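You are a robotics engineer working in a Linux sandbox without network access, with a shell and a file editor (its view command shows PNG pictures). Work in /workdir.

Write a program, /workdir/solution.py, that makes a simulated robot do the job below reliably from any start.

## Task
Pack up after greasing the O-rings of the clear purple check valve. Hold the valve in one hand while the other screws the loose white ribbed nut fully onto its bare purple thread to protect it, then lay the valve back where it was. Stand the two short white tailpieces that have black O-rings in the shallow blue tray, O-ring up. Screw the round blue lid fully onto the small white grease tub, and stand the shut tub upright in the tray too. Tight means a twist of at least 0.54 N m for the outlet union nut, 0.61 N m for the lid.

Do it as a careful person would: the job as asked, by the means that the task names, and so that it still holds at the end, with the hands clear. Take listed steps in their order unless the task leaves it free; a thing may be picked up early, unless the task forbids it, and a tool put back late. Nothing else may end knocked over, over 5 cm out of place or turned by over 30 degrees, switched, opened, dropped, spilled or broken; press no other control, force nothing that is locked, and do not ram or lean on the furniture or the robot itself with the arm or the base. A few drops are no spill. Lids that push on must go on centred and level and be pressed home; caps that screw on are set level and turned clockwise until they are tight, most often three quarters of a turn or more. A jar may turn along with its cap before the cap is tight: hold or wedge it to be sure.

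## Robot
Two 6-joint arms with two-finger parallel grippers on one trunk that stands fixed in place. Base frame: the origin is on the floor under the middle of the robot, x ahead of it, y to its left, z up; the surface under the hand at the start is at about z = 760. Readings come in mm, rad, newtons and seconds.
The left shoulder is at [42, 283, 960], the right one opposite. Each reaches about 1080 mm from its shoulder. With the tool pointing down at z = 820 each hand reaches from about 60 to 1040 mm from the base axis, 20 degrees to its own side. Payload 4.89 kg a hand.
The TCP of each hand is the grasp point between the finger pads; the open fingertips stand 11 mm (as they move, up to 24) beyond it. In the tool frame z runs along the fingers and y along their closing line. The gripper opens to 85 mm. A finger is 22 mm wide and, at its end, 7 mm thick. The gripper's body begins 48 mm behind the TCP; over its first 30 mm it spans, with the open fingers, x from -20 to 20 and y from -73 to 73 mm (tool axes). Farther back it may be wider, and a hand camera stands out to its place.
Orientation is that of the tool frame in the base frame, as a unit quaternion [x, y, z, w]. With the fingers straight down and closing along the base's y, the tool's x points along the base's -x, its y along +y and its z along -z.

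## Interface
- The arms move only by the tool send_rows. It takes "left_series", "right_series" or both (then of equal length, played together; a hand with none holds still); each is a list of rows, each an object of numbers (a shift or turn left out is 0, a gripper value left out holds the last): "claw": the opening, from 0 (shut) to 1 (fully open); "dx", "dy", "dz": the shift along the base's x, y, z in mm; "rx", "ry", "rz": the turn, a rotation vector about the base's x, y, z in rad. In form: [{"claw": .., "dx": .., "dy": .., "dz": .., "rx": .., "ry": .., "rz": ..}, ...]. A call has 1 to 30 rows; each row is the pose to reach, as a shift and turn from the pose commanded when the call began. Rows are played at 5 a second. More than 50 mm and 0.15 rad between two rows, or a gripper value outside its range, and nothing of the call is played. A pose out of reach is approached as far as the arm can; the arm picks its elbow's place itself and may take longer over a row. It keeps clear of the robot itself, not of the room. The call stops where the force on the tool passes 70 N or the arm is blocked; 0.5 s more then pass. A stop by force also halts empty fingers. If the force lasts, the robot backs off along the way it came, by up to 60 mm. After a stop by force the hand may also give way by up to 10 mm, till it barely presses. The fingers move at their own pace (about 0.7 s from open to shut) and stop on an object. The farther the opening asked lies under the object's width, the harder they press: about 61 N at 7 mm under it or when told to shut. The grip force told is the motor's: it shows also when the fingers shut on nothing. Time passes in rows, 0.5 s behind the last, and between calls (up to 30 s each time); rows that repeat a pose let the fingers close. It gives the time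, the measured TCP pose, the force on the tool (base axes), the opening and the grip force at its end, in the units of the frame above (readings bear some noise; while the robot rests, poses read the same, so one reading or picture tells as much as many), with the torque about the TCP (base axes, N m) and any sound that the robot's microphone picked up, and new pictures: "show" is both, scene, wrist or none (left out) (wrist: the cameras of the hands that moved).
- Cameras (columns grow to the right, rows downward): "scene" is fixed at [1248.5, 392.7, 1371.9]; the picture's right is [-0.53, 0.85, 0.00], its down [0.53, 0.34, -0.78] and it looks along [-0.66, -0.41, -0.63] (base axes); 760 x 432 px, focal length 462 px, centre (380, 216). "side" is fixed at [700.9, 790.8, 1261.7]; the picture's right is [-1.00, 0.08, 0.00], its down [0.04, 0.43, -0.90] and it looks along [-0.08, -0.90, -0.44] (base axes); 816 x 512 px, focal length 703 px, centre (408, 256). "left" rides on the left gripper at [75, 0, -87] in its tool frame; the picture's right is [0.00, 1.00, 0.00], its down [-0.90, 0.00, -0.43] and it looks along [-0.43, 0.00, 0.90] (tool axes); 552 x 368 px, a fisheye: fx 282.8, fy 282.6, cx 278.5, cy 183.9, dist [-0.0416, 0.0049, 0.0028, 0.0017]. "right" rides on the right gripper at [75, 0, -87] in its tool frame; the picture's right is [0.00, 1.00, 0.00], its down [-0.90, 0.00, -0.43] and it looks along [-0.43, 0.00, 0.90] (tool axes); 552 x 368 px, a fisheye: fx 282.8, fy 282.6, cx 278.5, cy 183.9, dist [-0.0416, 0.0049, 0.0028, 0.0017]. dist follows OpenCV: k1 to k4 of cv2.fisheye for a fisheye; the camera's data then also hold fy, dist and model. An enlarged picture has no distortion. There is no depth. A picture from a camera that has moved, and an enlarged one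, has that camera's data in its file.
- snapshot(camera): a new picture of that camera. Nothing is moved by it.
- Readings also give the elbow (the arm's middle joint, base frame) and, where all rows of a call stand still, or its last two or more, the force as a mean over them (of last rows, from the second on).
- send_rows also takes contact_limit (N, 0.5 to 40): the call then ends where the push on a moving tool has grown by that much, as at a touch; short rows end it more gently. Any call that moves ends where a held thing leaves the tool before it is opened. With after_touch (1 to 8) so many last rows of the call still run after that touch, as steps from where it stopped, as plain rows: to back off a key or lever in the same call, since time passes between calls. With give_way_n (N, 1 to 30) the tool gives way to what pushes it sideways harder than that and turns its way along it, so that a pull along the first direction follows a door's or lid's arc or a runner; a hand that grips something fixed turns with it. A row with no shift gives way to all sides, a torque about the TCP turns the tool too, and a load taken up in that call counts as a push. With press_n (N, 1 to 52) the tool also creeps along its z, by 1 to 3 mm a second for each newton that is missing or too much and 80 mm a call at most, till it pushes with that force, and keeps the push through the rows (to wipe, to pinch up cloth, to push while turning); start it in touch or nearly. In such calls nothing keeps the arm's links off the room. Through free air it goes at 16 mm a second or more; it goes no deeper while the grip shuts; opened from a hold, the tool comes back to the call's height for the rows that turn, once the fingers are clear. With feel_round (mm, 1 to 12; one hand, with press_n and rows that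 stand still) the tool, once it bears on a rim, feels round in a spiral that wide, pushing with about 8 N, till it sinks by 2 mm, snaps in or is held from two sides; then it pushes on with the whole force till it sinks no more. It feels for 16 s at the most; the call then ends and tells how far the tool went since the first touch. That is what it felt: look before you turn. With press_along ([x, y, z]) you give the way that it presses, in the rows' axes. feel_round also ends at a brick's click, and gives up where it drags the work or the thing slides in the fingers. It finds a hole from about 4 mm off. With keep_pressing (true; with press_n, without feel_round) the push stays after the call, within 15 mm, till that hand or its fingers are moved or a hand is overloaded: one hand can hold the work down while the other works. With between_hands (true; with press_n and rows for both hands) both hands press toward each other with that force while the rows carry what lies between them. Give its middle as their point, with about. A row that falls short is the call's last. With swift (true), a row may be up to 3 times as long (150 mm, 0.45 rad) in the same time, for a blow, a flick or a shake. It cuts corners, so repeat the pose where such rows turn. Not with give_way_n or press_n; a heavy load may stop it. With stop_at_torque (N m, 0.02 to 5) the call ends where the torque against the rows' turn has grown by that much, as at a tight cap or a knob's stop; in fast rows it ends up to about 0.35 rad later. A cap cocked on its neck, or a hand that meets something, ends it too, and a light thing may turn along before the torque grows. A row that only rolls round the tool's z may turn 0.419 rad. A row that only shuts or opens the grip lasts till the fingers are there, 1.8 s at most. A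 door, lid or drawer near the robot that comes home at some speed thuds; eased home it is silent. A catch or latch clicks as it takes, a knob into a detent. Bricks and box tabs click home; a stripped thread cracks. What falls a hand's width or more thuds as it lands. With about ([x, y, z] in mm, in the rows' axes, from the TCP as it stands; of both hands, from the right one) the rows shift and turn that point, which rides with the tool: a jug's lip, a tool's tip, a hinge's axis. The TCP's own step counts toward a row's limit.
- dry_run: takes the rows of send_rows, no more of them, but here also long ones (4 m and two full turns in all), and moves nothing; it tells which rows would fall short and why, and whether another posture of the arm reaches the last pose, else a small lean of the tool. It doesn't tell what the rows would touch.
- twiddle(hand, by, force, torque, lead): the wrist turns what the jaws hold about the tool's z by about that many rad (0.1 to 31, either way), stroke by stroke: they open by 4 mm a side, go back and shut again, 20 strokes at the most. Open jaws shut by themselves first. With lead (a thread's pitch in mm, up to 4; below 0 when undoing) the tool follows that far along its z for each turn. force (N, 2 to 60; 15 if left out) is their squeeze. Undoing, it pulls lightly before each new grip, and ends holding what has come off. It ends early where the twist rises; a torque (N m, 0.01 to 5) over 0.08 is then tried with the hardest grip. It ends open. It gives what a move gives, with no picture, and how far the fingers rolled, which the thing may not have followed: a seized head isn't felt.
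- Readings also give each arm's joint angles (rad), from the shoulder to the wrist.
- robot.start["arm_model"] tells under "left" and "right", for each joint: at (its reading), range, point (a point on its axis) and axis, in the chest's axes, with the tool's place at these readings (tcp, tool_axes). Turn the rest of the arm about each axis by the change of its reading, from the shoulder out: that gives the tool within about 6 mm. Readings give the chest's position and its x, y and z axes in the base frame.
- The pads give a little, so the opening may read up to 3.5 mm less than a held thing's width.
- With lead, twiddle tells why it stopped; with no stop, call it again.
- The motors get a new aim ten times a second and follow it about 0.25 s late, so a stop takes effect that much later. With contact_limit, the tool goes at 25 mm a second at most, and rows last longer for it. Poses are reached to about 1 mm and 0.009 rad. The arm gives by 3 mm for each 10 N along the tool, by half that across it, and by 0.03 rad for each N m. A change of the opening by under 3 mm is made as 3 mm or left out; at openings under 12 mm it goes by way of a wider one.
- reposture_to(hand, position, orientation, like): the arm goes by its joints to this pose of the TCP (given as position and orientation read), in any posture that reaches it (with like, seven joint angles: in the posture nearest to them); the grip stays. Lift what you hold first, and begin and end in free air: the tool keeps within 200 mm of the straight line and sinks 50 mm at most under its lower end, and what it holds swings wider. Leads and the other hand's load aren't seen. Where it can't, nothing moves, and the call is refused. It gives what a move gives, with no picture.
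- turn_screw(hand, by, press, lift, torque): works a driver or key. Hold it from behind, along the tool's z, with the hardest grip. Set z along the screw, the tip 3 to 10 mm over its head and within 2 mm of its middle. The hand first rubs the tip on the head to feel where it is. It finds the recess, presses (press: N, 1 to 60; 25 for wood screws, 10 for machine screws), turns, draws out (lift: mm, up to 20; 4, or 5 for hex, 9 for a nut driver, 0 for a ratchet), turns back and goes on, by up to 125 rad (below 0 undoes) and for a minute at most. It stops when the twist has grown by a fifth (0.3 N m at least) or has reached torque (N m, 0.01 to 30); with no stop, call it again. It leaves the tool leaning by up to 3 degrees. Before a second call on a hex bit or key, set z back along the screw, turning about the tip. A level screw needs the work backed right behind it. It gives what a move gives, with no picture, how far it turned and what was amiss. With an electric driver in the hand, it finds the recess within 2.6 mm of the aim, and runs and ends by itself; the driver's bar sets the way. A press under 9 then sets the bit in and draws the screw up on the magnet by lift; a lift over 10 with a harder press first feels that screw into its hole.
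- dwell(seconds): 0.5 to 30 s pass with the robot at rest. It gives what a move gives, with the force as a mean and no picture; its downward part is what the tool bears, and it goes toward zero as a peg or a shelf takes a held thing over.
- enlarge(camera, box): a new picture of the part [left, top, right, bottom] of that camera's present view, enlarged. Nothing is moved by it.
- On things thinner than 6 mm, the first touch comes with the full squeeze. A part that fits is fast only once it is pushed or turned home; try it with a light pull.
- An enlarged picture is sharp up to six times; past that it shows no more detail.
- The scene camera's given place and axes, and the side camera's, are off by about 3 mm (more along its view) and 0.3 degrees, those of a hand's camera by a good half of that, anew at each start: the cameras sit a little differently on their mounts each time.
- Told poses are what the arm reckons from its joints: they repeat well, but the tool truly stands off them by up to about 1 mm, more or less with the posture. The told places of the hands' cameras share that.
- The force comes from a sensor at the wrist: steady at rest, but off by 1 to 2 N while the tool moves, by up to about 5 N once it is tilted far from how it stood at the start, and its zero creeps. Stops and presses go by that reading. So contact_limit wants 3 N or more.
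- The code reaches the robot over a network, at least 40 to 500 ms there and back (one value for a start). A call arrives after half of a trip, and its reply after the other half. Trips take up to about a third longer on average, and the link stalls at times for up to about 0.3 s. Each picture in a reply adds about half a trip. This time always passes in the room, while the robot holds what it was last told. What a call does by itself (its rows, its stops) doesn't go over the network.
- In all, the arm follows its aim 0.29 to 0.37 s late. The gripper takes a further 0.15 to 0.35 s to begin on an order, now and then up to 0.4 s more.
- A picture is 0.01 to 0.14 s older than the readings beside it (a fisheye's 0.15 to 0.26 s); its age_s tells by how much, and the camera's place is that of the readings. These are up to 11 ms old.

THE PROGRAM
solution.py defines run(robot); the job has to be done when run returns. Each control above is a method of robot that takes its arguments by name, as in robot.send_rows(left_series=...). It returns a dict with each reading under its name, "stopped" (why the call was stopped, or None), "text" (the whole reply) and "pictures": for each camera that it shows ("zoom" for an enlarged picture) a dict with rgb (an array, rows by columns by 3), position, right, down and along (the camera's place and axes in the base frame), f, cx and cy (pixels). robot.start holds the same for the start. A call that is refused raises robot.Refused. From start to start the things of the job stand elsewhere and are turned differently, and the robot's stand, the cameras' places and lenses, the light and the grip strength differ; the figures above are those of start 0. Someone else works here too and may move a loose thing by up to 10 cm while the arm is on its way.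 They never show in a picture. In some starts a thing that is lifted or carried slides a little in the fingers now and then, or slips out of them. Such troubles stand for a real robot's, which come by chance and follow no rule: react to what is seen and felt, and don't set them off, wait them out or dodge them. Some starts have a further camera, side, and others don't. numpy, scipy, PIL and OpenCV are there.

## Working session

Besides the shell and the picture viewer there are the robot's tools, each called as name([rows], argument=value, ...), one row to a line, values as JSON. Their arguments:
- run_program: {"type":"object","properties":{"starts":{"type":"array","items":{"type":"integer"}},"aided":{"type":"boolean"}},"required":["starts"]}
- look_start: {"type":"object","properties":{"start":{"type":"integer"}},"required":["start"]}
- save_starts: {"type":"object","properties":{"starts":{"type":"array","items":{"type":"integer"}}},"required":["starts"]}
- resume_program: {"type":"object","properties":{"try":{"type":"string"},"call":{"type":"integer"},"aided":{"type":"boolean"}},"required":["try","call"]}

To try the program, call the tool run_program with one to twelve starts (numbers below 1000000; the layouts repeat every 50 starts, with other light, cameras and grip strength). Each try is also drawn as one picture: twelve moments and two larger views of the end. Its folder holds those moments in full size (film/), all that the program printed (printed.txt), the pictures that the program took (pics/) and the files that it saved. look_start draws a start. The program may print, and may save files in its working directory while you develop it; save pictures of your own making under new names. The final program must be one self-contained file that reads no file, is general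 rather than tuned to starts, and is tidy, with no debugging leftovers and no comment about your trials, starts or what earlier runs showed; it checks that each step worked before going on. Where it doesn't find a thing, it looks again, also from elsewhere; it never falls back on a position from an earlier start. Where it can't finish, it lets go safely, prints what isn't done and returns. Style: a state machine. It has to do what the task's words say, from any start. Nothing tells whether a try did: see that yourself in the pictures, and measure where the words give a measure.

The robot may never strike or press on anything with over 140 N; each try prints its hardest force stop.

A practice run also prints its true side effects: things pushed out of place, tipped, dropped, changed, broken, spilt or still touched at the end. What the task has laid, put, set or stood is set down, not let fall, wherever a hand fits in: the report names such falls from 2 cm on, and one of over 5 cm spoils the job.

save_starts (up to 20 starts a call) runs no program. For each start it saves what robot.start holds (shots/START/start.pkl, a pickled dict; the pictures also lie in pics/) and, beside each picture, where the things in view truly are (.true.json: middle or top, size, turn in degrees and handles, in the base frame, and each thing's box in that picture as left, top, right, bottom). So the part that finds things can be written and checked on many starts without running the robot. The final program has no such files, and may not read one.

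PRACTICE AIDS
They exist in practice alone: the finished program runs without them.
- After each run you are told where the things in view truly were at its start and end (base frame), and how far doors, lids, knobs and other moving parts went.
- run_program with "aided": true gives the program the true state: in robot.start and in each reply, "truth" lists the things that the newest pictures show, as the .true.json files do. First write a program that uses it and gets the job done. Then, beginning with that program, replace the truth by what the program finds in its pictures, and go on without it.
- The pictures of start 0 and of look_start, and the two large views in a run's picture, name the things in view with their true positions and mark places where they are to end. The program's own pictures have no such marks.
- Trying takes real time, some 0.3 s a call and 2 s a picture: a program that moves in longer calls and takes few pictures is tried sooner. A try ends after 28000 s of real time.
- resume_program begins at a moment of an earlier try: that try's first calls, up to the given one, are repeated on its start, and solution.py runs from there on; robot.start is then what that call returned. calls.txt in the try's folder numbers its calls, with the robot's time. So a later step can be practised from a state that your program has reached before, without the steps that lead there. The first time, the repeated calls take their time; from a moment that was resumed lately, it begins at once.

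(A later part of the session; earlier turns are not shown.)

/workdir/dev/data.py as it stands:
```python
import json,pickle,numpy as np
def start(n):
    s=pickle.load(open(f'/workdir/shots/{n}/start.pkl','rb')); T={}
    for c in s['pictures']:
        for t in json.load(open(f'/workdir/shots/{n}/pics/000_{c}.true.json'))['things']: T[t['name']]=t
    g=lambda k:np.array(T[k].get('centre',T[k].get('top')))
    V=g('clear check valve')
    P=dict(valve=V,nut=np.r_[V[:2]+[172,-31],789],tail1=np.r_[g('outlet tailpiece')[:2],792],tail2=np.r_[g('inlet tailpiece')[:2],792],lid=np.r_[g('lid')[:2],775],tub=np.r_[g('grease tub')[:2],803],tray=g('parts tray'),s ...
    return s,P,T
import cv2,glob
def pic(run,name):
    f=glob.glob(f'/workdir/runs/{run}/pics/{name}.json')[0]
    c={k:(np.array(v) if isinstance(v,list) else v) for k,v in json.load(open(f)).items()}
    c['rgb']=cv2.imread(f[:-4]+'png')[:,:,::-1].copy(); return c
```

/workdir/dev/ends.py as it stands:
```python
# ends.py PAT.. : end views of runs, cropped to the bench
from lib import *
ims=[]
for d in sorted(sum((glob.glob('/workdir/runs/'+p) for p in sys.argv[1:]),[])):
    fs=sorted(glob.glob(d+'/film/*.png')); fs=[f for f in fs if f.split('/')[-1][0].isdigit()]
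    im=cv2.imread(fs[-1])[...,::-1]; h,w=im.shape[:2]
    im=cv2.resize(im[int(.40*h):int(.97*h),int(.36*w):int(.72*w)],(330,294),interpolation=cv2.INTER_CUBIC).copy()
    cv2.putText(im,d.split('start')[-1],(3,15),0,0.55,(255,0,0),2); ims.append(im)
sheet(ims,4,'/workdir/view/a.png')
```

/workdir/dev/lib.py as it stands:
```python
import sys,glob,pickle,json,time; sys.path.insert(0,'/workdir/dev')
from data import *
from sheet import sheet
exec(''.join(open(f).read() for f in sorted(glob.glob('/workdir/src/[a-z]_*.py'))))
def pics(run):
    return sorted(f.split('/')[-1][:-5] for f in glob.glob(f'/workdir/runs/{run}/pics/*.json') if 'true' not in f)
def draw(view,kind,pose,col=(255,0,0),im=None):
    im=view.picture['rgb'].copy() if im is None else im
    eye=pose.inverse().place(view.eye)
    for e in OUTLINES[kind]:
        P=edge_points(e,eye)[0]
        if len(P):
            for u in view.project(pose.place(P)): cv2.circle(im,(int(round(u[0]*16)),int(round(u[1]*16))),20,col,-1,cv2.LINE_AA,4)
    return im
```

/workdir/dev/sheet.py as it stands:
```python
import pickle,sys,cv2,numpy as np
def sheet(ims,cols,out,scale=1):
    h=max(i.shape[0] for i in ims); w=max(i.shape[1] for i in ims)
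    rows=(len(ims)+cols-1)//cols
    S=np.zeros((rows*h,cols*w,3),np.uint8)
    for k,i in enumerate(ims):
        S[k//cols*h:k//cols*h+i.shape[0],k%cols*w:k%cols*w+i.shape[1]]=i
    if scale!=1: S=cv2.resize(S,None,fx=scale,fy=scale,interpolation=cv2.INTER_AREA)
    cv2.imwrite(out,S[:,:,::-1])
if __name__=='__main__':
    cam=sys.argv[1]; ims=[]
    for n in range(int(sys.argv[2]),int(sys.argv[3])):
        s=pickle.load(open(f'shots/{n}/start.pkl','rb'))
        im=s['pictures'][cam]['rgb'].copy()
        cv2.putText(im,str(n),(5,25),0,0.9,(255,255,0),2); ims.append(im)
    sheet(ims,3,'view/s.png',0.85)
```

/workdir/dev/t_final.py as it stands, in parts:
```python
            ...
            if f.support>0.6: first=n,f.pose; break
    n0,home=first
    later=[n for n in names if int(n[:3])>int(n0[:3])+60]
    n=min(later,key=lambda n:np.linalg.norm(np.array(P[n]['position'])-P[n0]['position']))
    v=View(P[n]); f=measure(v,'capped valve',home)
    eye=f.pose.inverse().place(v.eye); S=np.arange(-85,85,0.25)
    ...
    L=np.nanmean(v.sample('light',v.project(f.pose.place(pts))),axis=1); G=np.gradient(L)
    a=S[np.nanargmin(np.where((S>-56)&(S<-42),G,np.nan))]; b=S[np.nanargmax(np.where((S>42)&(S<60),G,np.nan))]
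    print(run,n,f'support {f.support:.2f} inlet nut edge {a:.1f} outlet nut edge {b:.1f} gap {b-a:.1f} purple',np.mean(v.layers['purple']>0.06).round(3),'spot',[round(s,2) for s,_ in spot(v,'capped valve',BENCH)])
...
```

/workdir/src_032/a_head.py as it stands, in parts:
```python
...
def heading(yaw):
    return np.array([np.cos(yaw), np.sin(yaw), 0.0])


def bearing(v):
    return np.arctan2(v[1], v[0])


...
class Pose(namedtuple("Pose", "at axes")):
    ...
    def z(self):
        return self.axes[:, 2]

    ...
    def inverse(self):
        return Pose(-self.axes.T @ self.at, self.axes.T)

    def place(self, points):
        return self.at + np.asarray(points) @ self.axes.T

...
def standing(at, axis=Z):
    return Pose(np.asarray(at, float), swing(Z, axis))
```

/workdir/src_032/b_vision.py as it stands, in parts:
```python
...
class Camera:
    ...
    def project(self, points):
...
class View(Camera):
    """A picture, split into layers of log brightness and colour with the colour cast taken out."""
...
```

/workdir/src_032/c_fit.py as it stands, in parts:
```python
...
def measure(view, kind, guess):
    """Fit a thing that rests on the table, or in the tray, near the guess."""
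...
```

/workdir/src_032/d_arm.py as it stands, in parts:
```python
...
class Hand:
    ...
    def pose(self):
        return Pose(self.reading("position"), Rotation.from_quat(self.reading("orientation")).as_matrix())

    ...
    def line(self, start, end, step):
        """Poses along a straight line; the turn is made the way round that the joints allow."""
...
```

View /workdir/view/b.png

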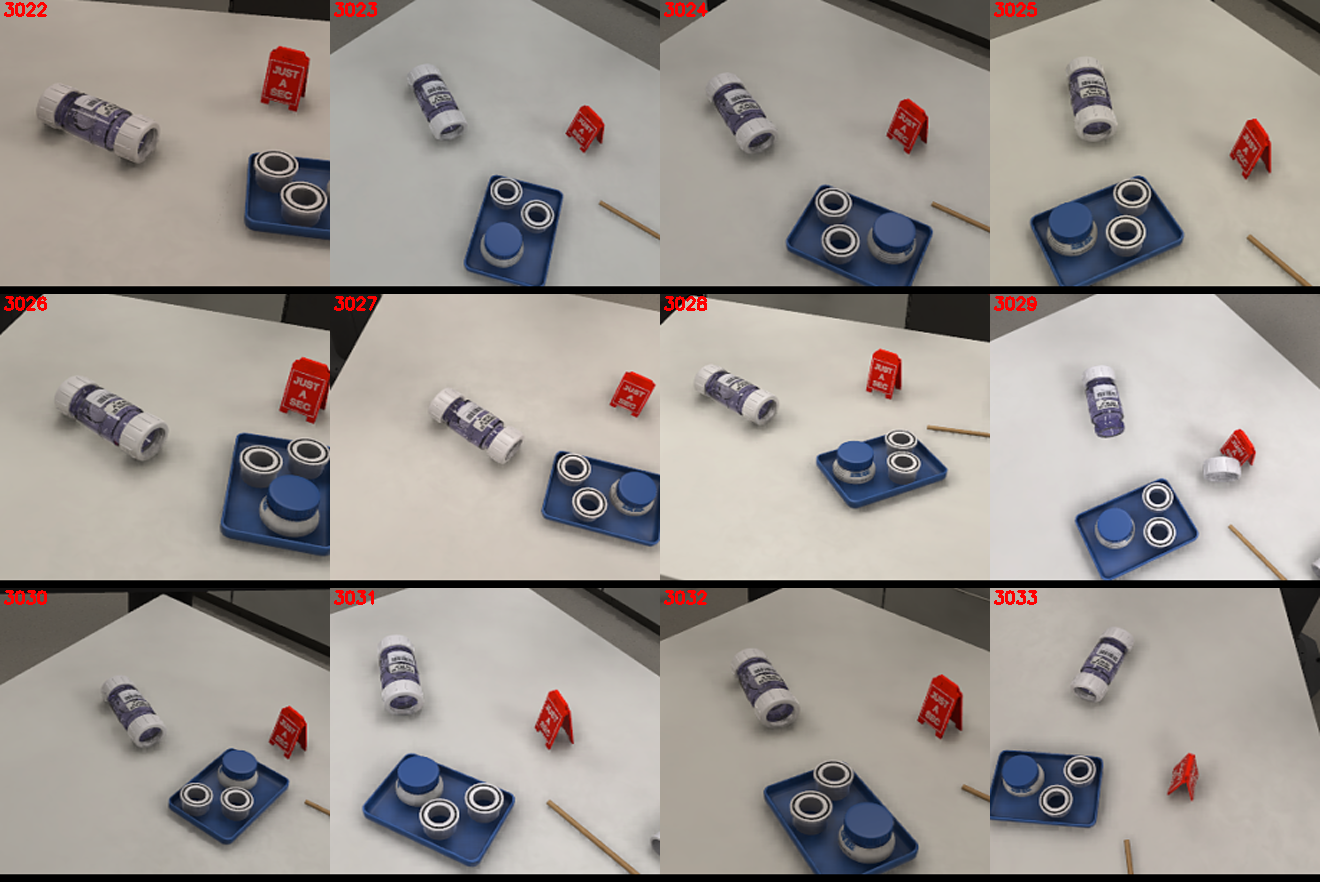

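```bash
cd /workdir/dev; rm -f ../view/b.png ../view/a.png; python - <<'E'
from lib import *
run='034_start40'
for n in pics(run):
    p=pic(run,n); print(n,np.round(p['position']),end=' | ')
print()
print(sum('enlarge' in l or 'snapshot' in l for l in open(f'/workdir/runs/{run}/calls.txt')))
E
ls ../runs/034_start40/film
```

```text
000_left [ 432.  241. 1137.] | 000_right [ 470. -260. 1117.] | 000_scene [1320. -458. 1799.] | 000_side [ 787. -762. 1138.] | 003_scene [1320. -458. 1799.] | 004_side [ 787. -762. 1138.] | 006_left [ 346.   91. 1118.] | 009_left [ 649.  194. 1118.] | 012_right [ 344.  -90. 1118.] | 015_right [ 648. -192. 1118.] | 020_zoom [767. -18. 972.] | 023_zoom [634. -76. 973.] | 025_zoom [632. -77. 942.] | 033_zoom [ 788. -108.  973.] | 036_zoom [ 793. -116.  972.] | 038_zoom [ 792. -114.  910.] | 046_zoom [ 601.  -21. 1199.] | 050_zoom [ 599.  -22. 1200.] | 051_zoom [ 599.  -22. 1200.] | 060_zoom [ 676.   -9. 1151.] | 069_zoom [ 678.  -11. 1139.] | 079_zoom [ 676.   -9. 1136.] | 088_zoom [ 678.  -12. 1132.] | 118_zoom [ 597.   53. 1134.] | 130_zoom [632. -76. 973.] | 134_zoom [733. 129. 987.] | 136_zoom [744. 140. 930.] | 141_zoom [ 968.  133. 1012.] | 144_zoom [976. 138. 960.] | 151_zoom [966. 133. 986.] | 154_zoom [ 787. -184. 1000.] | 156_zoom [ 828. -183.  944.] | 163_zoom [ 960.   95. 1024.] | 165_zoom [985.  72. 974.] | 173_zoom [ 956.   96. 1000.] | 175_zoom [644.  70. 973.] | 177_zoom [642.  68. 897.] | 183_zoom [450. 174. 960.] | 186_zoom [452. 173. 960.] | 187_zoom [452. 173. 960.] | 201_zoom [ 626.  -14. 1120.] | 225_zoom [ 606.  -12. 1119.] | 231_zoom [607. -11. 959.] | 238_zoom [606. -13. 974.] | 240_zoom [ 625.   80. 1000.] | 242_zoom [621.  52. 958.] | 248_zoom [ 932.   37. 1025.] | 250_zoom [939.  12. 988.] | 257_zoom [933.  36. 999.]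 | 260_zoom [820. 113. 973.] | 261_zoom [820. 113. 973.] | 262_zoom [820. 113. 973.] | 263_zoom [820. 113. 973.] | 
49
00_0s.png
01_19s.png
02_50s.png
03_76s.png
04_96s.png
05_146s.png
06_174s.png
07_227s.png
08_271s.png
09_339s.png
10_398s.png
11_475s.png
```

```bash
cd /workdir/dev; python - <<'E'
s=open('t_final.py').read()
s=s.replace("n=min(later,key=lambda n:np.linalg.norm(np.array(P[n]['position'])-P[n0]['position']))",
"n=min(later,key=lambda n:np.linalg.norm(np.array(P[n]['position'])-(home.at+[-58,-22,183])))")
s=s.replace("n0,home=first","n0,home=first; home=standing(home.at,home.z*np.sign(home.z[0]))")
open('t_final.py','w').write(s)
E
python t_final.py '034*' && ls -la ../view/b.png
```

```text
034_start40 130_zoom support 0.79 inlet nut edge -47.2 outlet nut edge 42.2 gap 89.5 purple 0.029 spot [np.float64(0.97)]
034_start41 130_zoom support 0.75 inlet nut edge -47.2 outlet nut edge 42.2 gap 89.5 purple 0.027 spot [np.float64(0.96)]
034_start42 140_zoom support 0.63 inlet nut edge -47.2 outlet nut edge 42.2 gap 89.5 purple 0.03 spot [np.float64(0.92)]
034_start43 144_zoom support 0.68 inlet nut edge -47.2 outlet nut edge 42.2 gap 89.5 purple 0.031 spot [np.float64(0.97)]
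034_start44 129_zoom support 0.71 inlet nut edge -47.2 outlet nut edge 42.2 gap 89.5 purple 0.028 spot [np.float64(0.97)]
034_start45 129_zoom support 0.71 inlet nut edge -47.2 outlet nut edge 42.5 gap 89.8 purple 0.029 spot [np.float64(0.96)]
034_start46 131_zoom support 0.70 inlet nut edge -47.2 outlet nut edge 42.5 gap 89.8 purple 0.027 spot [np.float64(0.94)]
034_start47 137_zoom support 0.74 inlet nut edge -47.2 outlet nut edge 47.2 gap 94.5 purple 0.029 spot [np.float64(0.97)]
034_start48 153_zoom support 0.65 inlet nut edge -47.2 outlet nut edge 47.0 gap 94.2 purple 0.029 spot [np.float64(0.94)]
034_start49 129_zoom support 0.68 inlet nut edge -47.2 outlet nut edge 47.2 gap 94.5 purple 0.028 spot [np.float64(0.94)]
-rw-r--r-- 1 agent agent 1193191 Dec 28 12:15 ../view/b.png
```

View /workdir/view/b.png

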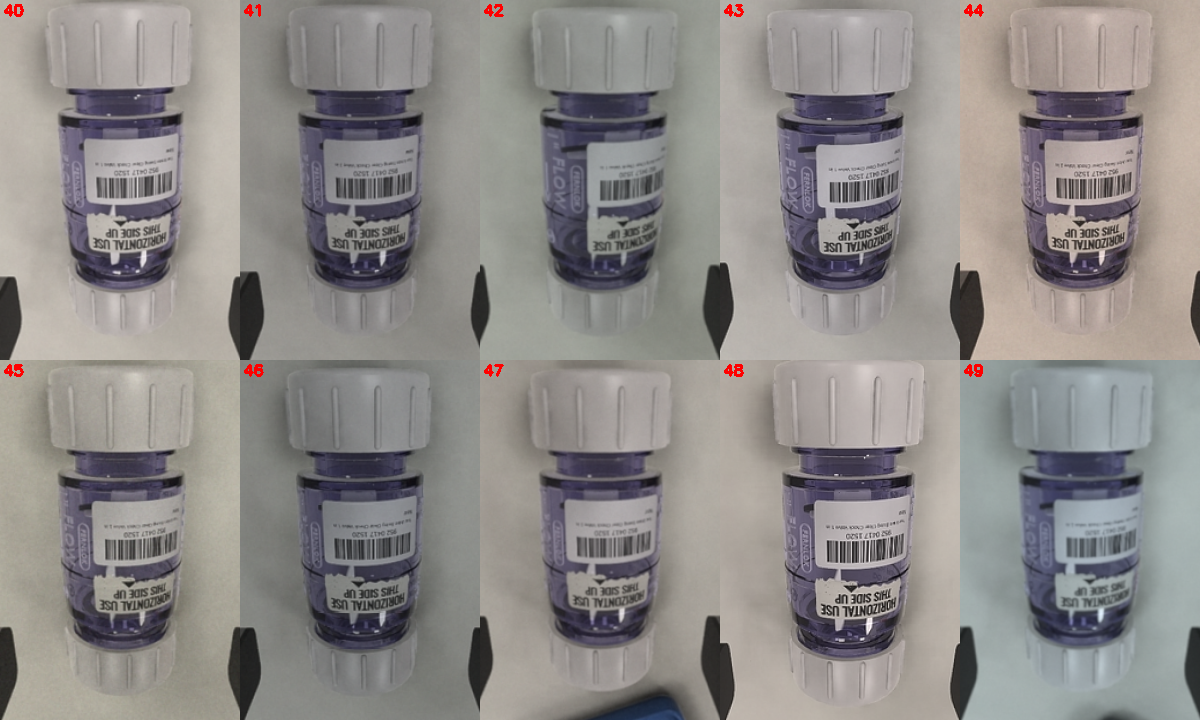

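```bash
cd /workdir/dev; sed -i 's/(S>42)&(S<60)/(S>45)\&(S<60)/' t_final.py; python t_final.py '034*' | cut -c1-90; md5sum ../solution.py
```

```text
034_start40 130_zoom support 0.79 inlet nut edge -47.2 outlet nut edge 47.0 gap 94.2 purpl
034_start41 130_zoom support 0.75 inlet nut edge -47.2 outlet nut edge 49.2 gap 96.5 purpl
034_start42 140_zoom support 0.63 inlet nut edge -47.2 outlet nut edge 47.2 gap 94.5 purpl
034_start43 144_zoom support 0.68 inlet nut edge -47.2 outlet nut edge 47.2 gap 94.5 purpl
034_start44 129_zoom support 0.71 inlet nut edge -47.2 outlet nut edge 46.5 gap 93.8 purpl
034_start45 129_zoom support 0.71 inlet nut edge -47.2 outlet nut edge 47.2 gap 94.5 purpl
034_start46 131_zoom support 0.70 inlet nut edge -47.2 outlet nut edge 47.2 gap 94.5 purpl
034_start47 137_zoom support 0.74 inlet nut edge -47.2 outlet nut edge 47.2 gap 94.5 purpl
034_start48 153_zoom support 0.65 inlet nut edge -47.2 outlet nut edge 47.0 gap 94.2 purpl
034_start49 129_zoom support 0.68 inlet nut edge -47.2 outlet nut edge 47.2 gap 94.5 purpl
4f7ec413437c99c9310924d6714fcc21  ../solution.py
```

run_program(starts=[7042,7047,7048,7040,7001,7007,7010,7021,7026,7029,7033,7036])

```text
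start 7042: the program ran to its end; ended at 446 s after 226 calls; force stops 0; side effects: none; picture: runs/035_start7042/film.png
truly, at the start (base frame, mm): clear check valve middle [655.0, -89.0, 791.0], turned 111.0 degrees; outlet tailpiece middle [785.0, -219.0, 776.0], turned 45.0 degrees; parts tray top [914.0, 8.0, 764.0], turned -160.0 degrees; inlet tailpiece middle [672.0, 63.0, 776.0], turned 45.0 degrees; grease tub middle [383.0, 32.0, 781.0], turned -161.0 degrees; inlet union nut middle [598.0, -111.0, 791.0], turned -69.0 degrees; desk sign back leaf middle [721.0, 177.0, 807.0], turned to 0.0 degrees (shut -20.0, open 0.0); red desk sign middle [731.0, 159.0, 807.0], turned 29.0 degrees; inlet o-ring middle [672.0, 63.0, 791.0], turned 45.0 degrees; lid middle [552.0, 85.0, 767.0], turned 45.0 degrees; outlet o-ring middle [785.0, -219.0, 791.0], turned 45.0 degrees; outlet union nut middle [827.0, -120.0, 774.0], turned 45.0 degrees; long pipe stub middle [856.0, 361.0, 777.0], turned -134.0 degrees
truly, at the end (base frame, mm): clear check valve middle [656.0, -92.0, 791.0], turned 111.0 degrees; outlet tailpiece middle [903.0, -23.0, 780.0], turned -95.0 degrees; parts tray top [914.0, 8.0, 764.0], turned -160.0 degrees; inlet tailpiece middle [855.0, 17.0, 780.0], turned 59.0 degrees; grease tub middle [944.0, 33.0, 785.0], turned 66.0 degrees; inlet union nut middle [599.0, -114.0, 791.0], turned -69.0 degrees; desk sign back leaf middle [721.0, 177.0, 807.0], turned to 0.0 degrees (shut -20.0, open 0.0); red desk sign middle [731.0, 159.0, 807.0], turned 29.0 degrees; outlet union nut middle [713.0, -71.0, 792.0], turned 111.0 degrees; gauge needle middle [856.0, 487.0, 876.0], turned to -0.0 degrees (shut 0.0, open 240.0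)
truly, parts that move: desk sign back leaf turns from -20 (shut) to 0 (open) degrees: 0 at the start, 0 to 0 on the way, 0 at the end; tester bleed button slides from 0 (shut) to 4 (open) mm: -0 at the start, -0 to -0 on the way, -0 at the end; gauge needle turns from 0 (shut) to 240 (open) degrees: -0 at the start, -0 to -0 on the way, -0 at the end; valve flap turns from 0 (shut) to 50 (open) degrees: -0 at the start, -0 to -0 on the way, -0 at the end
the nut is tight at 0.85 N m
the lid is tight at 0.90 N m
done: the valve is capped and back; the tailpieces and the shut tub stand in the tray

start 7047: the program ran to its end; ended at 513 s after 263 calls; force stops 0; side effects: none; picture: runs/035_start7047/film.png
truly, at the start (base frame, mm): clear check valve middle [691.0, -54.0, 791.0], turned 111.0 degrees; outlet tailpiece middle [820.0, -184.0, 776.0], turned 45.0 degrees; parts tray top [891.0, 56.0, 764.0], turned 45.0 degrees; inlet tailpiece middle [707.0, 99.0, 776.0], turned 45.0 degrees; grease tub middle [560.0, 225.0, 781.0], turned -144.0 degrees; desk sign back leaf middle [756.0, 212.0, 807.0], turned to 0.0 degrees (shut -20.0, open 0.0); lid middle [587.0, 120.0, 767.0], turned 45.0 degrees; red desk sign middle [766.0, 194.0, 807.0], turned 29.0 degrees; inlet o-ring middle [707.0, 99.0, 791.0], turned 45.0 degrees; inlet union nut middle [634.0, -76.0, 791.0], turned -69.0 degrees; outlet o-ring middle [820.0, -184.0, 791.0], turned 45.0 degrees; outlet union nut middle [863.0, -85.0, 774.0], turned 45.0 degrees; long pipe stub middle [892.0, 396.0, 777.0], turned -134.0 degrees
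truly, at the end (base frame, mm): clear check valve middle [690.0, -59.0, 791.0], turned 111.0 degrees; outlet tailpiece middle [836.0, 41.0, 780.0], turned -47.0 degrees; parts tray top [891.0, 56.0, 764.0], turned 45.0 degrees; inlet tailpiece middle [896.0, 25.0, 780.0], turned -48.0 degrees; grease tub middle [911.0, 93.0, 785.0], turned -10.0 degrees; desk sign back leaf middle [756.0, 212.0, 807.0], turned to 0.0 degrees (shut -20.0, open 0.0); inlet union nut middle [633.0, -81.0, 791.0], turned -69.0 degrees; red desk sign middle [766.0, 194.0, 807.0], turned 29.0 degrees
truly, parts that move: desk sign back leaf turns from -20 (shut) to 0 (open) degrees: 0 at the start, 0 to 0 on the way, 0 at the end; gauge needle turns from 0 (shut) to 240 (open) degrees: -0 at the start, -0 to -0 on the way, -0 at the end; valve flap turns from 0 (shut) to 50 (open) degrees: -0 at the start, -0 to -0 on the way, -0 at the end
the nut is tight at 0.87 N m
start_lid: send_rows was refused: the rows must be a list of 1 to 30 entries
the lid is tight at 0.91 N m
done: the valve is capped and back; the tailpieces and the shut tub stand in the tray

start 7048: the program ran to its end; ended at 529 s after 248 calls; force stops 0; side effects: none; picture: runs/035_start7048/film.png
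truly, at the start (base frame, mm): clear check valve middle [726.0, -18.0, 791.0], turned 111.0 degrees; outlet tailpiece middle [856.0, -148.0, 776.0], turned 45.0 degrees; parts tray top [993.0, 99.0, 764.0], turned 79.0 degrees; inlet tailpiece middle [742.0, 134.0, 776.0], turned 45.0 degrees; grease tub middle [555.0, -135.0, 781.0], turned -127.0 degrees; lid middle [622.0, 156.0, 767.0], turned 45.0 degrees; desk sign back leaf middle [792.0, 248.0, 807.0], turned to 0.0 degrees (shut -20.0, open 0.0); red desk sign middle [802.0, 230.0, 807.0], turned 29.0 degrees; inlet o-ring middle [742.0, 134.0, 791.0], turned 45.0 degrees; outlet o-ring middle [856.0, -148.0, 791.0], turned 45.0 degrees; inlet union nut middle [669.0, -40.0, 791.0], turned -69.0 degrees; long pipe stub middle [927.0, 432.0, 777.0], turned -134.0 degrees
truly, at the end (base frame, mm): clear check valve middle [727.0, -20.0, 791.0], turned 111.0 degrees; outlet tailpiece middle [1021.0, 110.0, 780.0], turned 75.0 degrees; parts tray top [993.0, 99.0, 764.0], turned 79.0 degrees; inlet tailpiece middle [972.0, 160.0, 780.0], turned 14.0 degrees; grease tub middle [970.0, 61.0, 785.0], turned -157.0 degrees; desk sign back leaf middle [792.0, 248.0, 807.0], turned to 0.0 degrees (shut -20.0, open 0.0); red desk sign middle [802.0, 230.0, 807.0], turned 29.0 degrees; inlet union nut middle [670.0, -41.0, 791.0], turned -69.0 degrees
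truly, parts that move: desk sign back leaf turns from -20 (shut) to 0 (open) degrees: 0 at the start, 0 to 0 on the way, 0 at the end; valve flap turns from 0 (shut) to 50 (open) degrees: -0 at the start, -0 to -0 on the way, -0 at the end; gauge needle turns from 0 (shut) to 240 (open) degrees: -0 at the start, -0 to -0 on the way, -0 at the end; white ball valve handle turns from 90 (shut) to 0 (open) degrees: 0 at the start, 0 to 0 on the way, 0 at the end
the nut is tight at 0.83 N m
the lid is tight at 0.96 N m
done: the valve is capped and back; the tailpieces and the shut tub stand in the tray

start 7040: the program ran to its end; ended at 468 s after 231 calls; force stops 0; side effects: none; picture: runs/035_start7040/film.png
truly, at the start (base frame, mm): clear check valve middle [691.0, -54.0, 791.0], turned 111.0 degrees; outlet tailpiece middle [820.0, -184.0, 776.0], turned 45.0 degrees; parts tray top [952.0, 58.0, 764.0], turned 86.0 degrees; inlet tailpiece middle [707.0, 99.0, 776.0], turned 45.0 degrees; grease tub middle [450.0, 172.0, 781.0], turned 115.0 degrees; desk sign back leaf middle [756.0, 212.0, 807.0], turned to 0.0 degrees (shut -20.0, open 0.0); red desk sign middle [766.0, 194.0, 807.0], turned 29.0 degrees; outlet o-ring middle [820.0, -184.0, 791.0], turned 45.0 degrees; inlet union nut middle [634.0, -76.0, 791.0], turned -69.0 degrees; inlet o-ring middle [707.0, 99.0, 791.0], turned 45.0 degrees; lid middle [587.0, 120.0, 767.0], turned 45.0 degrees; long pipe stub middle [892.0, 396.0, 777.0], turned -134.0 degrees; outlet union nut middle [863.0, -85.0, 774.0], turned 45.0 degrees; wooden dowel middle [955.0, 283.0, 764.0], turned 51.0 degrees; tester bleed button middle [967.0, 532.0, 840.0], slid to -0.0 (shut 0.0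, open 4.0); leak tester middle [946.0, 539.0, 835.0], turned 45.0 degrees
truly, at the end (base frame, mm): clear check valve middle [691.0, -54.0, 791.0], turned 111.0 degrees; outlet tailpiece middle [980.0, 81.0, 780.0], turned -3.0 degrees; parts tray top [952.0, 58.0, 764.0], turned 86.0 degrees; inlet tailpiece middle [928.0, 116.0, 780.0], turned 22.0 degrees; grease tub middle [936.0, 22.0, 785.0], turned -36.0 degrees; desk sign back leaf middle [756.0, 212.0, 807.0], turned to 0.0 degrees (shut -20.0, open 0.0); inlet union nut middle [634.0, -76.0, 791.0], turned -69.0 degrees; red desk sign middle [766.0, 194.0, 807.0], turned 29.0 degrees
truly, parts that move: desk sign back leaf turns from -20 (shut) to 0 (open) degrees: 0 at the start, 0 to 0 on the way, 0 at the end; tester bleed button slides from 0 (shut) to 4 (open) mm: -0 at the start, -0 to -0 on the way, -0 at the end; gauge needle turns from 0 (shut) to 240 (open) degrees: -0 at the start, -0 to -0 on the way, -0 at the end; valve flap turns from 0 (shut) to 50 (open) degrees: -0 at the start, -0 to -0 on the way, -0 at the end
the nut is tight at 0.86 N m
the lid is tight at 0.95 N m
done: the valve is capped and back; the tailpieces and the shut tub stand in the tray

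start 7001: the program ran to its end; ended at 509 s after 231 calls; force stops 0; side effects: none; picture: runs/035_start7001/film.png
truly, at the start (base frame, mm): clear check valve middle [691.0, -54.0, 791.0], turned 111.0 degrees; outlet tailpiece middle [820.0, -184.0, 776.0], turned 45.0 degrees; parts tray top [955.0, 68.0, 764.0], turned 100.0 degrees; inlet tailpiece middle [707.0, 99.0, 776.0], turned 45.0 degrees; grease tub middle [429.0, 9.0, 781.0], turned -29.0 degrees; desk sign back leaf middle [756.0, 212.0, 807.0], turned to 0.0 degrees (shut -20.0, open 0.0); red desk sign middle [766.0, 194.0, 807.0], turned 29.0 degrees; lid middle [587.0, 120.0, 767.0], turned 45.0 degrees; inlet o-ring middle [707.0, 99.0, 791.0], turned 45.0 degrees; inlet union nut middle [634.0, -76.0, 791.0], turned -69.0 degrees; outlet o-ring middle [820.0, -184.0, 791.0], turned 45.0 degrees; outlet union nut middle [863.0, -85.0, 774.0], turned 45.0 degrees; long pipe stub middle [892.0, 396.0, 777.0], turned -134.0 degrees
truly, at the end (base frame, mm): clear check valve middle [687.0, -60.0, 791.0], turned 112.0 degrees; outlet tailpiece middle [979.0, 88.0, 780.0], turned 61.0 degrees; parts tray top [955.0, 68.0, 764.0], turned 100.0 degrees; inlet tailpiece middle [921.0, 112.0, 780.0], turned 34.0 degrees; grease tub middle [948.0, 25.0, 785.0], turned -160.0 degrees; inlet union nut middle [630.0, -82.0, 791.0], turned -68.0 degrees; desk sign back leaf middle [756.0, 212.0, 807.0], turned to 0.0 degrees (shut -20.0, open 0.0); red desk sign middle [766.0, 194.0, 807.0], turned 29.0 degrees
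truly, parts that move: desk sign back leaf turns from -20 (shut) to 0 (open) degrees: 0 at the start, 0 to 0 on the way, 0 at the end; gauge needle turns from 0 (shut) to 240 (open) degrees: -0 at the start, -0 to -0 on the way, -0 at the end; valve flap turns from 0 (shut) to 50 (open) degrees: -0 at the start, -0 to -0 on the way, -0 at the end
the nut is tight at 0.88 N m
the lid is tight at 0.93 N m
done: the valve is capped and back; the tailpieces and the shut tub stand in the tray

start 7007: the program ran to its end; ended at 451 s after 226 calls; force stops 0; side effects: none; picture: runs/035_start7007/film.png
truly, at the start (base frame, mm): clear check valve middle [655.0, -89.0, 791.0], turned 111.0 degrees; outlet tailpiece middle [785.0, -219.0, 776.0], turned 45.0 degrees; parts tray top [912.0, 44.0, 764.0], turned -128.0 degrees; inlet tailpiece middle [672.0, 63.0, 776.0], turned 45.0 degrees; grease tub middle [482.0, 133.0, 781.0], turned 51.0 degrees; lid middle [552.0, 85.0, 767.0], turned 45.0 degrees; desk sign back leaf middle [721.0, 177.0, 807.0], turned to 0.0 degrees (shut -20.0, open 0.0); inlet o-ring middle [672.0, 63.0, 791.0], turned 45.0 degrees; outlet o-ring middle [785.0, -219.0, 791.0], turned 45.0 degrees; red desk sign middle [731.0, 159.0, 807.0], turned 29.0 degrees; inlet union nut middle [598.0, -111.0, 791.0], turned -69.0 degrees; valve flap middle [639.0, -95.0, 791.0], turned to -0.0 degrees (shut 0.0, open 50.0); outlet union nut middle [827.0, -120.0, 774.0], turned 45.0 degrees; long pipe stub middle [856.0, 361.0, 777.0], turned -134.0 degrees
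truly, at the end (base frame, mm): clear check valve middle [658.0, -92.0, 791.0], turned 111.0 degrees; outlet tailpiece middle [861.0, 21.0, 780.0], turned 45.0 degrees; parts tray top [912.0, 44.0, 764.0], turned -128.0 degrees; inlet tailpiece middle [921.0, 12.0, 780.0], turned -35.0 degrees; grease tub middle [926.0, 84.0, 785.0], turned -76.0 degrees; inlet union nut middle [600.0, -114.0, 791.0], turned -69.0 degrees; desk sign back leaf middle [721.0, 177.0, 807.0], turned to 0.0 degrees (shut -20.0, open 0.0); valve flap middle [641.0, -98.0, 792.0], turned to -0.0 degrees (shut 0.0, open 50.0); red desk sign middle [731.0, 159.0, 807.0], turned 29.0 degrees; outlet union nut middle [715.0, -69.0, 792.0], turned 111.0 degrees; gauge needle middle [856.0, 487.0, 876.0], turned to -0.0 degrees (shut 0.0, open 240.0)
truly, parts that move: desk sign back leaf turns from -20 (shut) to 0 (open) degrees: 0 at the start, 0 to 0 on the way, 0 at the end; valve flap turns from 0 (shut) to 50 (open) degrees: -0 at the start, -0 to -0 on the way, -0 at the end; gauge needle turns from 0 (shut) to 240 (open) degrees: -0 at the start, -0 to -0 on the way, -0 at the end
the nut is tight at 0.85 N m
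the lid is tight at 0.92 N m
done: the valve is capped and back; the tailpieces and the shut tub stand in the tray

start 7010: the program ran to its end; ended at 489 s after 245 calls; force stops 0; side effects: none; picture: runs/035_start7010/film.png
truly, at the start (base frame, mm): clear check valve middle [691.0, -54.0, 791.0], turned 111.0 degrees; outlet tailpiece middle [820.0, -184.0, 776.0], turned 45.0 degrees; parts tray top [936.0, 29.0, 764.0], turned 115.0 degrees; inlet tailpiece middle [707.0, 99.0, 776.0], turned 45.0 degrees; grease tub middle [398.0, 16.0, 781.0], turned -39.0 degrees; lid middle [587.0, 120.0, 767.0], turned 45.0 degrees; inlet o-ring middle [707.0, 99.0, 791.0], turned 45.0 degrees; desk sign back leaf middle [756.0, 212.0, 807.0], turned to 0.0 degrees (shut -20.0, open 0.0); red desk sign middle [766.0, 194.0, 807.0], turned 29.0 degrees; inlet union nut middle [634.0, -76.0, 791.0], turned -69.0 degrees; outlet o-ring middle [820.0, -184.0, 791.0], turned 45.0 degrees; outlet union nut middle [863.0, -85.0, 774.0], turned 45.0 degrees
truly, at the end (base frame, mm): clear check valve middle [696.0, -57.0, 791.0], turned 111.0 degrees; outlet tailpiece middle [892.0, 64.0, 780.0], turned 86.0 degrees; parts tray top [936.0, 29.0, 764.0], turned 115.0 degrees; inlet tailpiece middle [952.0, 59.0, 780.0], turned 12.0 degrees; grease tub middle [941.0, -12.0, 785.0], turned 105.0 degrees; desk sign back leaf middle [756.0, 212.0, 807.0], turned to 0.0 degrees (shut -20.0, open 0.0); inlet union nut middle [639.0, -79.0, 791.0], turned -69.0 degrees; red desk sign middle [766.0, 194.0, 807.0], turned 29.0 degrees
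truly, parts that move: desk sign back leaf turns from -20 (shut) to 0 (open) degrees: 0 at the start, 0 to 0 on the way, 0 at the end; gauge needle turns from 0 (shut) to 240 (open) degrees: -0 at the start, -0 to -0 on the way, -0 at the end; valve flap turns from 0 (shut) to 50 (open) degrees: -0 at the start, -0 to -0 on the way, -0 at the end
the nut is tight at 0.83 N m
start_lid: send_rows was refused: the rows must be a list of 1 to 30 entries
the lid is tight at 0.91 N m
done: the valve is capped and back; the tailpieces and the shut tub stand in the tray

start 7021: the program ran to its end; ended at 448 s after 233 calls; force stops 0; side effects: none; picture: runs/035_start7021/film.png
truly, at the start (base frame, mm): clear check valve middle [691.0, -125.0, 791.0], turned 111.0 degrees; outlet tailpiece middle [820.0, -255.0, 776.0], turned 45.0 degrees; parts tray top [919.0, 5.0, 764.0], turned -136.0 degrees; inlet tailpiece middle [707.0, 28.0, 776.0], turned 45.0 degrees; grease tub middle [554.0, -214.0, 781.0], turned 66.0 degrees; lid middle [587.0, 49.0, 767.0], turned 45.0 degrees; outlet o-ring middle [820.0, -255.0, 791.0], turned 45.0 degrees; desk sign back leaf middle [756.0, 141.0, 807.0], turned to 0.0 degrees (shut -20.0, open 0.0); inlet union nut middle [634.0, -146.0, 791.0], turned -69.0 degrees; red desk sign middle [766.0, 124.0, 807.0], turned 29.0 degrees; inlet o-ring middle [707.0, 28.0, 791.0], turned 45.0 degrees; outlet union nut middle [863.0, -156.0, 774.0], turned 45.0 degrees
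truly, at the end (base frame, mm): clear check valve middle [695.0, -127.0, 791.0], turned 111.0 degrees; outlet tailpiece middle [922.0, -28.0, 780.0], turned -75.0 degrees; parts tray top [919.0, 5.0, 764.0], turned -136.0 degrees; inlet tailpiece middle [863.0, -9.0, 780.0], turned 5.0 degrees; grease tub middle [940.0, 44.0, 785.0], turned -18.0 degrees; inlet union nut middle [638.0, -149.0, 791.0], turned -69.0 degrees; desk sign back leaf middle [756.0, 141.0, 807.0], turned to 0.0 degrees (shut -20.0, open 0.0); red desk sign middle [766.0, 124.0, 807.0], turned 29.0 degrees; outlet union nut middle [753.0, -105.0, 792.0], turned 111.0 degrees
truly, parts that move: desk sign back leaf turns from -20 (shut) to 0 (open) degrees: 0 at the start, 0 to 0 on the way, 0 at the end; tester bleed button slides from 0 (shut) to 4 (open) mm: -0 at the start, -0 to -0 on the way, -0 at the end; valve flap turns from 0 (shut) to 50 (open) degrees: -0 at the start, -0 to -0 on the way, -0 at the end
the nut is tight at 0.84 N m
the lid is tight at 0.97 N m
done: the valve is capped and back; the tailpieces and the shut tub stand in the tray

start 7026: the program ran to its end; ended at 447 s after 230 calls; force stops 0; side effects: none; picture: runs/035_start7026/film.png
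truly, at the start (base frame, mm): clear check valve middle [691.0, -54.0, 791.0], turned 111.0 degrees; outlet tailpiece middle [820.0, -184.0, 776.0], turned 45.0 degrees; parts tray top [882.0, 76.0, 764.0], turned -39.0 degrees; inlet tailpiece middle [707.0, 99.0, 776.0], turned 45.0 degrees; grease tub middle [528.0, 228.0, 781.0], turned 79.0 degrees; desk sign back leaf middle [756.0, 212.0, 807.0], turned to 0.0 degrees (shut -20.0, open 0.0); outlet o-ring middle [820.0, -184.0, 791.0], turned 45.0 degrees; red desk sign middle [766.0, 194.0, 807.0], turned 29.0 degrees; long pipe stub middle [892.0, 396.0, 777.0], turned -134.0 degrees; inlet union nut middle [634.0, -76.0, 791.0], turned -69.0 degrees; inlet o-ring middle [707.0, 99.0, 791.0], turned 45.0 degrees; lid middle [587.0, 120.0, 767.0], turned 45.0 degrees; tester bleed button middle [967.0, 532.0, 840.0], slid to -0.0 (shut 0.0, open 4.0); leak tester middle [946.0, 539.0, 835.0], turned 45.0 degrees; outlet union nut middle [863.0, -85.0, 774.0], turned 45.0 degrees; tester pump plunger middle [969.0, 598.0, 881.0], slid to -0.0 (shut 0.0, open 25.0)
truly, at the end (base frame, mm): clear check valve middle [693.0, -58.0, 791.0], turned 111.0 degrees; outlet tailpiece middle [824.0, 89.0, 780.0], turned 15.0 degrees; parts tray top [882.0, 76.0, 764.0], turned -39.0 degrees; inlet tailpiece middle [883.0, 107.0, 780.0], turned 115.0 degrees; grease tub middle [905.0, 38.0, 785.0], turned -71.0 degrees; desk sign back leaf middle [756.0, 212.0, 807.0], turned to 0.0 degrees (shut -20.0, open 0.0); inlet union nut middle [636.0, -80.0, 791.0], turned -69.0 degrees; red desk sign middle [766.0, 194.0, 807.0], turned 29.0 degrees
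truly, parts that move: desk sign back leaf turns from -20 (shut) to 0 (open) degrees: 0 at the start, 0 to 0 on the way, 0 at the end; tester bleed button slides from 0 (shut) to 4 (open) mm: -0 at the start, -0 to -0 on the way, -0 at the end; tester pump plunger slides from 0 (shut) to 25 (open) mm: -0 at the start, -0 to -0 on the way, -0 at the end; gauge needle turns from 0 (shut) to 240 (open) degrees: -0 at the start, -0 to -0 on the way, -0 at the end; valve flap turns from 0 (shut) to 50 (open) degrees: -0 at the start, -0 to -0 on the way, -0 at the end
the nut is tight at 0.82 N m
the lid is tight at 0.90 N m
done: the valve is capped and back; the tailpieces and the shut tub stand in the tray

start 7029: the program ran to its end; ended at 490 s after 249 calls; force stops 0; side effects: none; picture: runs/035_start7029/film.png
truly, at the start (base frame, mm): clear check valve middle [726.0, -19.0, 791.0], turned 111.0 degrees; outlet tailpiece middle [856.0, -149.0, 776.0], turned 45.0 degrees; parts tray top [962.0, 92.0, 764.0], turned 127.0 degrees; inlet tailpiece middle [742.0, 134.0, 776.0], turned 45.0 degrees; grease tub middle [470.0, 58.0, 781.0], turned -75.0 degrees; lid middle [622.0, 155.0, 767.0], turned 45.0 degrees; inlet o-ring middle [742.0, 134.0, 791.0], turned 45.0 degrees; desk sign back leaf middle [792.0, 247.0, 807.0], turned to 0.0 degrees (shut -20.0, open 0.0); red desk sign middle [802.0, 230.0, 807.0], turned 29.0 degrees; inlet union nut middle [669.0, -40.0, 791.0], turned -69.0 degrees; outlet o-ring middle [856.0, -149.0, 791.0], turned 45.0 degrees
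truly, at the end (base frame, mm): clear check valve middle [729.0, -19.0, 791.0], turned 111.0 degrees; outlet tailpiece middle [971.0, 125.0, 780.0], turned 145.0 degrees; parts tray top [962.0, 92.0, 764.0], turned 127.0 degrees; inlet tailpiece middle [911.0, 118.0, 780.0], turned -95.0 degrees; grease tub middle [976.0, 55.0, 785.0], turned 173.0 degrees; desk sign back leaf middle [792.0, 247.0, 807.0], turned to 0.0 degrees (shut -20.0, open 0.0); red desk sign middle [802.0, 230.0, 807.0], turned 29.0 degrees; inlet union nut middle [672.0, -41.0, 791.0], turned -69.0 degrees
truly, parts that move: desk sign back leaf turns from -20 (shut) to 0 (open) degrees: 0 at the start, 0 to 0 on the way, 0 at the end; valve flap turns from 0 (shut) to 50 (open) degrees: -0 at the start, -0 to -0 on the way, -0 at the end; gauge needle turns from 0 (shut) to 240 (open) degrees: -0 at the start, -0 to -0 on the way, -0 at the end; white ball valve handle turns from 90 (shut) to 0 (open) degrees: 0 at the start, 0 to 0 on the way, 0 at the end
the nut is tight at 0.86 N m
the lid is tight at 0.93 N m
done: the valve is capped and back; the tailpieces and the shut tub stand in the tray

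start 7033: the program ran to its end; ended at 473 s after 252 calls; force stops 0; side effects: none; picture: runs/035_start7033/film.png
truly, at the start (base frame, mm): clear check valve middle [726.0, -19.0, 791.0], turned 111.0 degrees; outlet tailpiece middle [856.0, -149.0, 776.0], turned 45.0 degrees; parts tray top [956.0, 92.0, 764.0], turned 130.0 degrees; inlet tailpiece middle [742.0, 134.0, 776.0], turned 45.0 degrees; grease tub middle [532.0, -131.0, 781.0], turned -146.0 degrees; inlet union nut middle [669.0, -40.0, 791.0], turned -69.0 degrees; lid middle [622.0, 155.0, 767.0], turned 45.0 degrees; inlet o-ring middle [742.0, 134.0, 791.0], turned 45.0 degrees; desk sign back leaf middle [792.0, 247.0, 807.0], turned to 0.0 degrees (shut -20.0, open 0.0); red desk sign middle [802.0, 230.0, 807.0], turned 29.0 degrees; outlet o-ring middle [856.0, -149.0, 791.0], turned 45.0 degrees
truly, at the end (base frame, mm): clear check valve middle [727.0, -14.0, 791.0], turned 111.0 degrees; outlet tailpiece middle [902.0, 116.0, 780.0], turned 115.0 degrees; parts tray top [956.0, 92.0, 764.0], turned 130.0 degrees; inlet tailpiece middle [963.0, 124.0, 780.0], turned 25.0 degrees; grease tub middle [971.0, 54.0, 785.0], turned 111.0 degrees; desk sign back leaf middle [792.0, 247.0, 807.0], turned to 0.0 degrees (shut -20.0, open 0.0); red desk sign middle [802.0, 230.0, 807.0], turned 29.0 degrees; inlet union nut middle [670.0, -36.0, 791.0], turned -69.0 degrees
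truly, parts that move: desk sign back leaf turns from -20 (shut) to 0 (open) degrees: 0 at the start, 0 to 0 on the way, 0 at the end; valve flap turns from 0 (shut) to 50 (open) degrees: -0 at the start, -0 to -0 on the way, -0 at the end
the nut is tight at 0.83 N m
the lid is tight at 0.90 N m
done: the valve is capped and back; the tailpieces and the shut tub stand in the tray

start 7036: the program ran to its end; ended at 487 s after 227 calls; force stops 0; side effects: none; picture: runs/035_start7036/film.png
truly, at the start (base frame, mm): clear check valve middle [691.0, -54.0, 791.0], turned 111.0 degrees; outlet tailpiece middle [820.0, -184.0, 776.0], turned 45.0 degrees; parts tray top [948.0, 51.0, 764.0], turned -13.0 degrees; inlet tailpiece middle [707.0, 99.0, 776.0], turned 45.0 degrees; grease tub middle [544.0, 34.0, 781.0], turned -176.0 degrees; outlet o-ring middle [820.0, -184.0, 791.0], turned 45.0 degrees; desk sign back leaf middle [756.0, 212.0, 807.0], turned to 0.0 degrees (shut -20.0, open 0.0); lid middle [587.0, 120.0, 767.0], turned 45.0 degrees; red desk sign middle [766.0, 194.0, 807.0], turned 29.0 degrees; inlet o-ring middle [707.0, 99.0, 791.0], turned 45.0 degrees; inlet union nut middle [634.0, -76.0, 791.0], turned -69.0 degrees; outlet union nut middle [863.0, -85.0, 774.0], turned 45.0 degrees; long pipe stub middle [892.0, 396.0, 777.0], turned -134.0 degrees
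truly, at the end (base frame, mm): clear check valve middle [687.0, -48.0, 791.0], turned 111.0 degrees; outlet tailpiece middle [904.0, 89.0, 780.0], turned 65.0 degrees; parts tray top [948.0, 51.0, 764.0], turned -13.0 degrees; inlet tailpiece middle [919.0, 30.0, 780.0], turned -95.0 degrees; grease tub middle [987.0, 56.0, 785.0], turned 84.0 degrees; desk sign back leaf middle [756.0, 212.0, 807.0], turned to 0.0 degrees (shut -20.0, open 0.0); inlet union nut middle [630.0, -71.0, 792.0], turned -69.0 degrees; red desk sign middle [766.0, 194.0, 807.0], turned 29.0 degrees
truly, parts that move: desk sign back leaf turns from -20 (shut) to 0 (open) degrees: 0 at the start, 0 to 0 on the way, 0 at the end; gauge needle turns from 0 (shut) to 240 (open) degrees: -0 at the start, -0 to -0 on the way, -0 at the end; valve flap turns from 0 (shut) to 50 (open) degrees: -0 at the start, -0 to -0 on the way, -0 at the end
the nut is tight at 0.83 N m
the lid is tight at 0.92 N m
done: the valve is capped and back; the tailpieces and the shut tub stand in the tray
```

```bash
cd /workdir/dev; python ends.py '035*'; grep -n -i -B4 -A2 "refus" ../runs/035_start7010/calls.txt | head -20; python - <<'E'
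from lib import *
ims=[]
for run,n in (('034_start41','130_zoom'),('034_start43','144_zoom'),('034_start46','131_zoom')):
    p=pic(run,n); v=View(p); f=measure(v,'capped valve',standing([691,-54,790.5],heading(np.radians(21))))
    eye=f.pose.inverse().place(v.eye); S=np.arange(30,85,0.1); A=np.linspace(-1.2,1.2,360)
    pts=np.array([[29.6*heading(bearing(eye)+a)+s*Z for a in A] for s in S])
    px=v.project(f.pose.place(pts)).astype(np.float32); im=cv2.remap(p['rgb'],px,None,cv2.INTER_CUBIC)
    im=np.clip((im.astype(float)-20)*1.6,0,255).astype(np.uint8)
    for s in (47.2,76): cv2.line(im,(0,int((s-30)*10)),(40,int((s-30)*10)),(255,0,0),1); cv2.line(im,(160,int((s-30)*10)),(200,int((s-30)*10)),(255,0,0),1)
    cv2.putText(im,run[-2:],(3,15),0,0.5,(255,0,0),2); ims.append(im)
sheet(ims,3,'/workdir/view/b.png')
E
```

```text
(no output)
```

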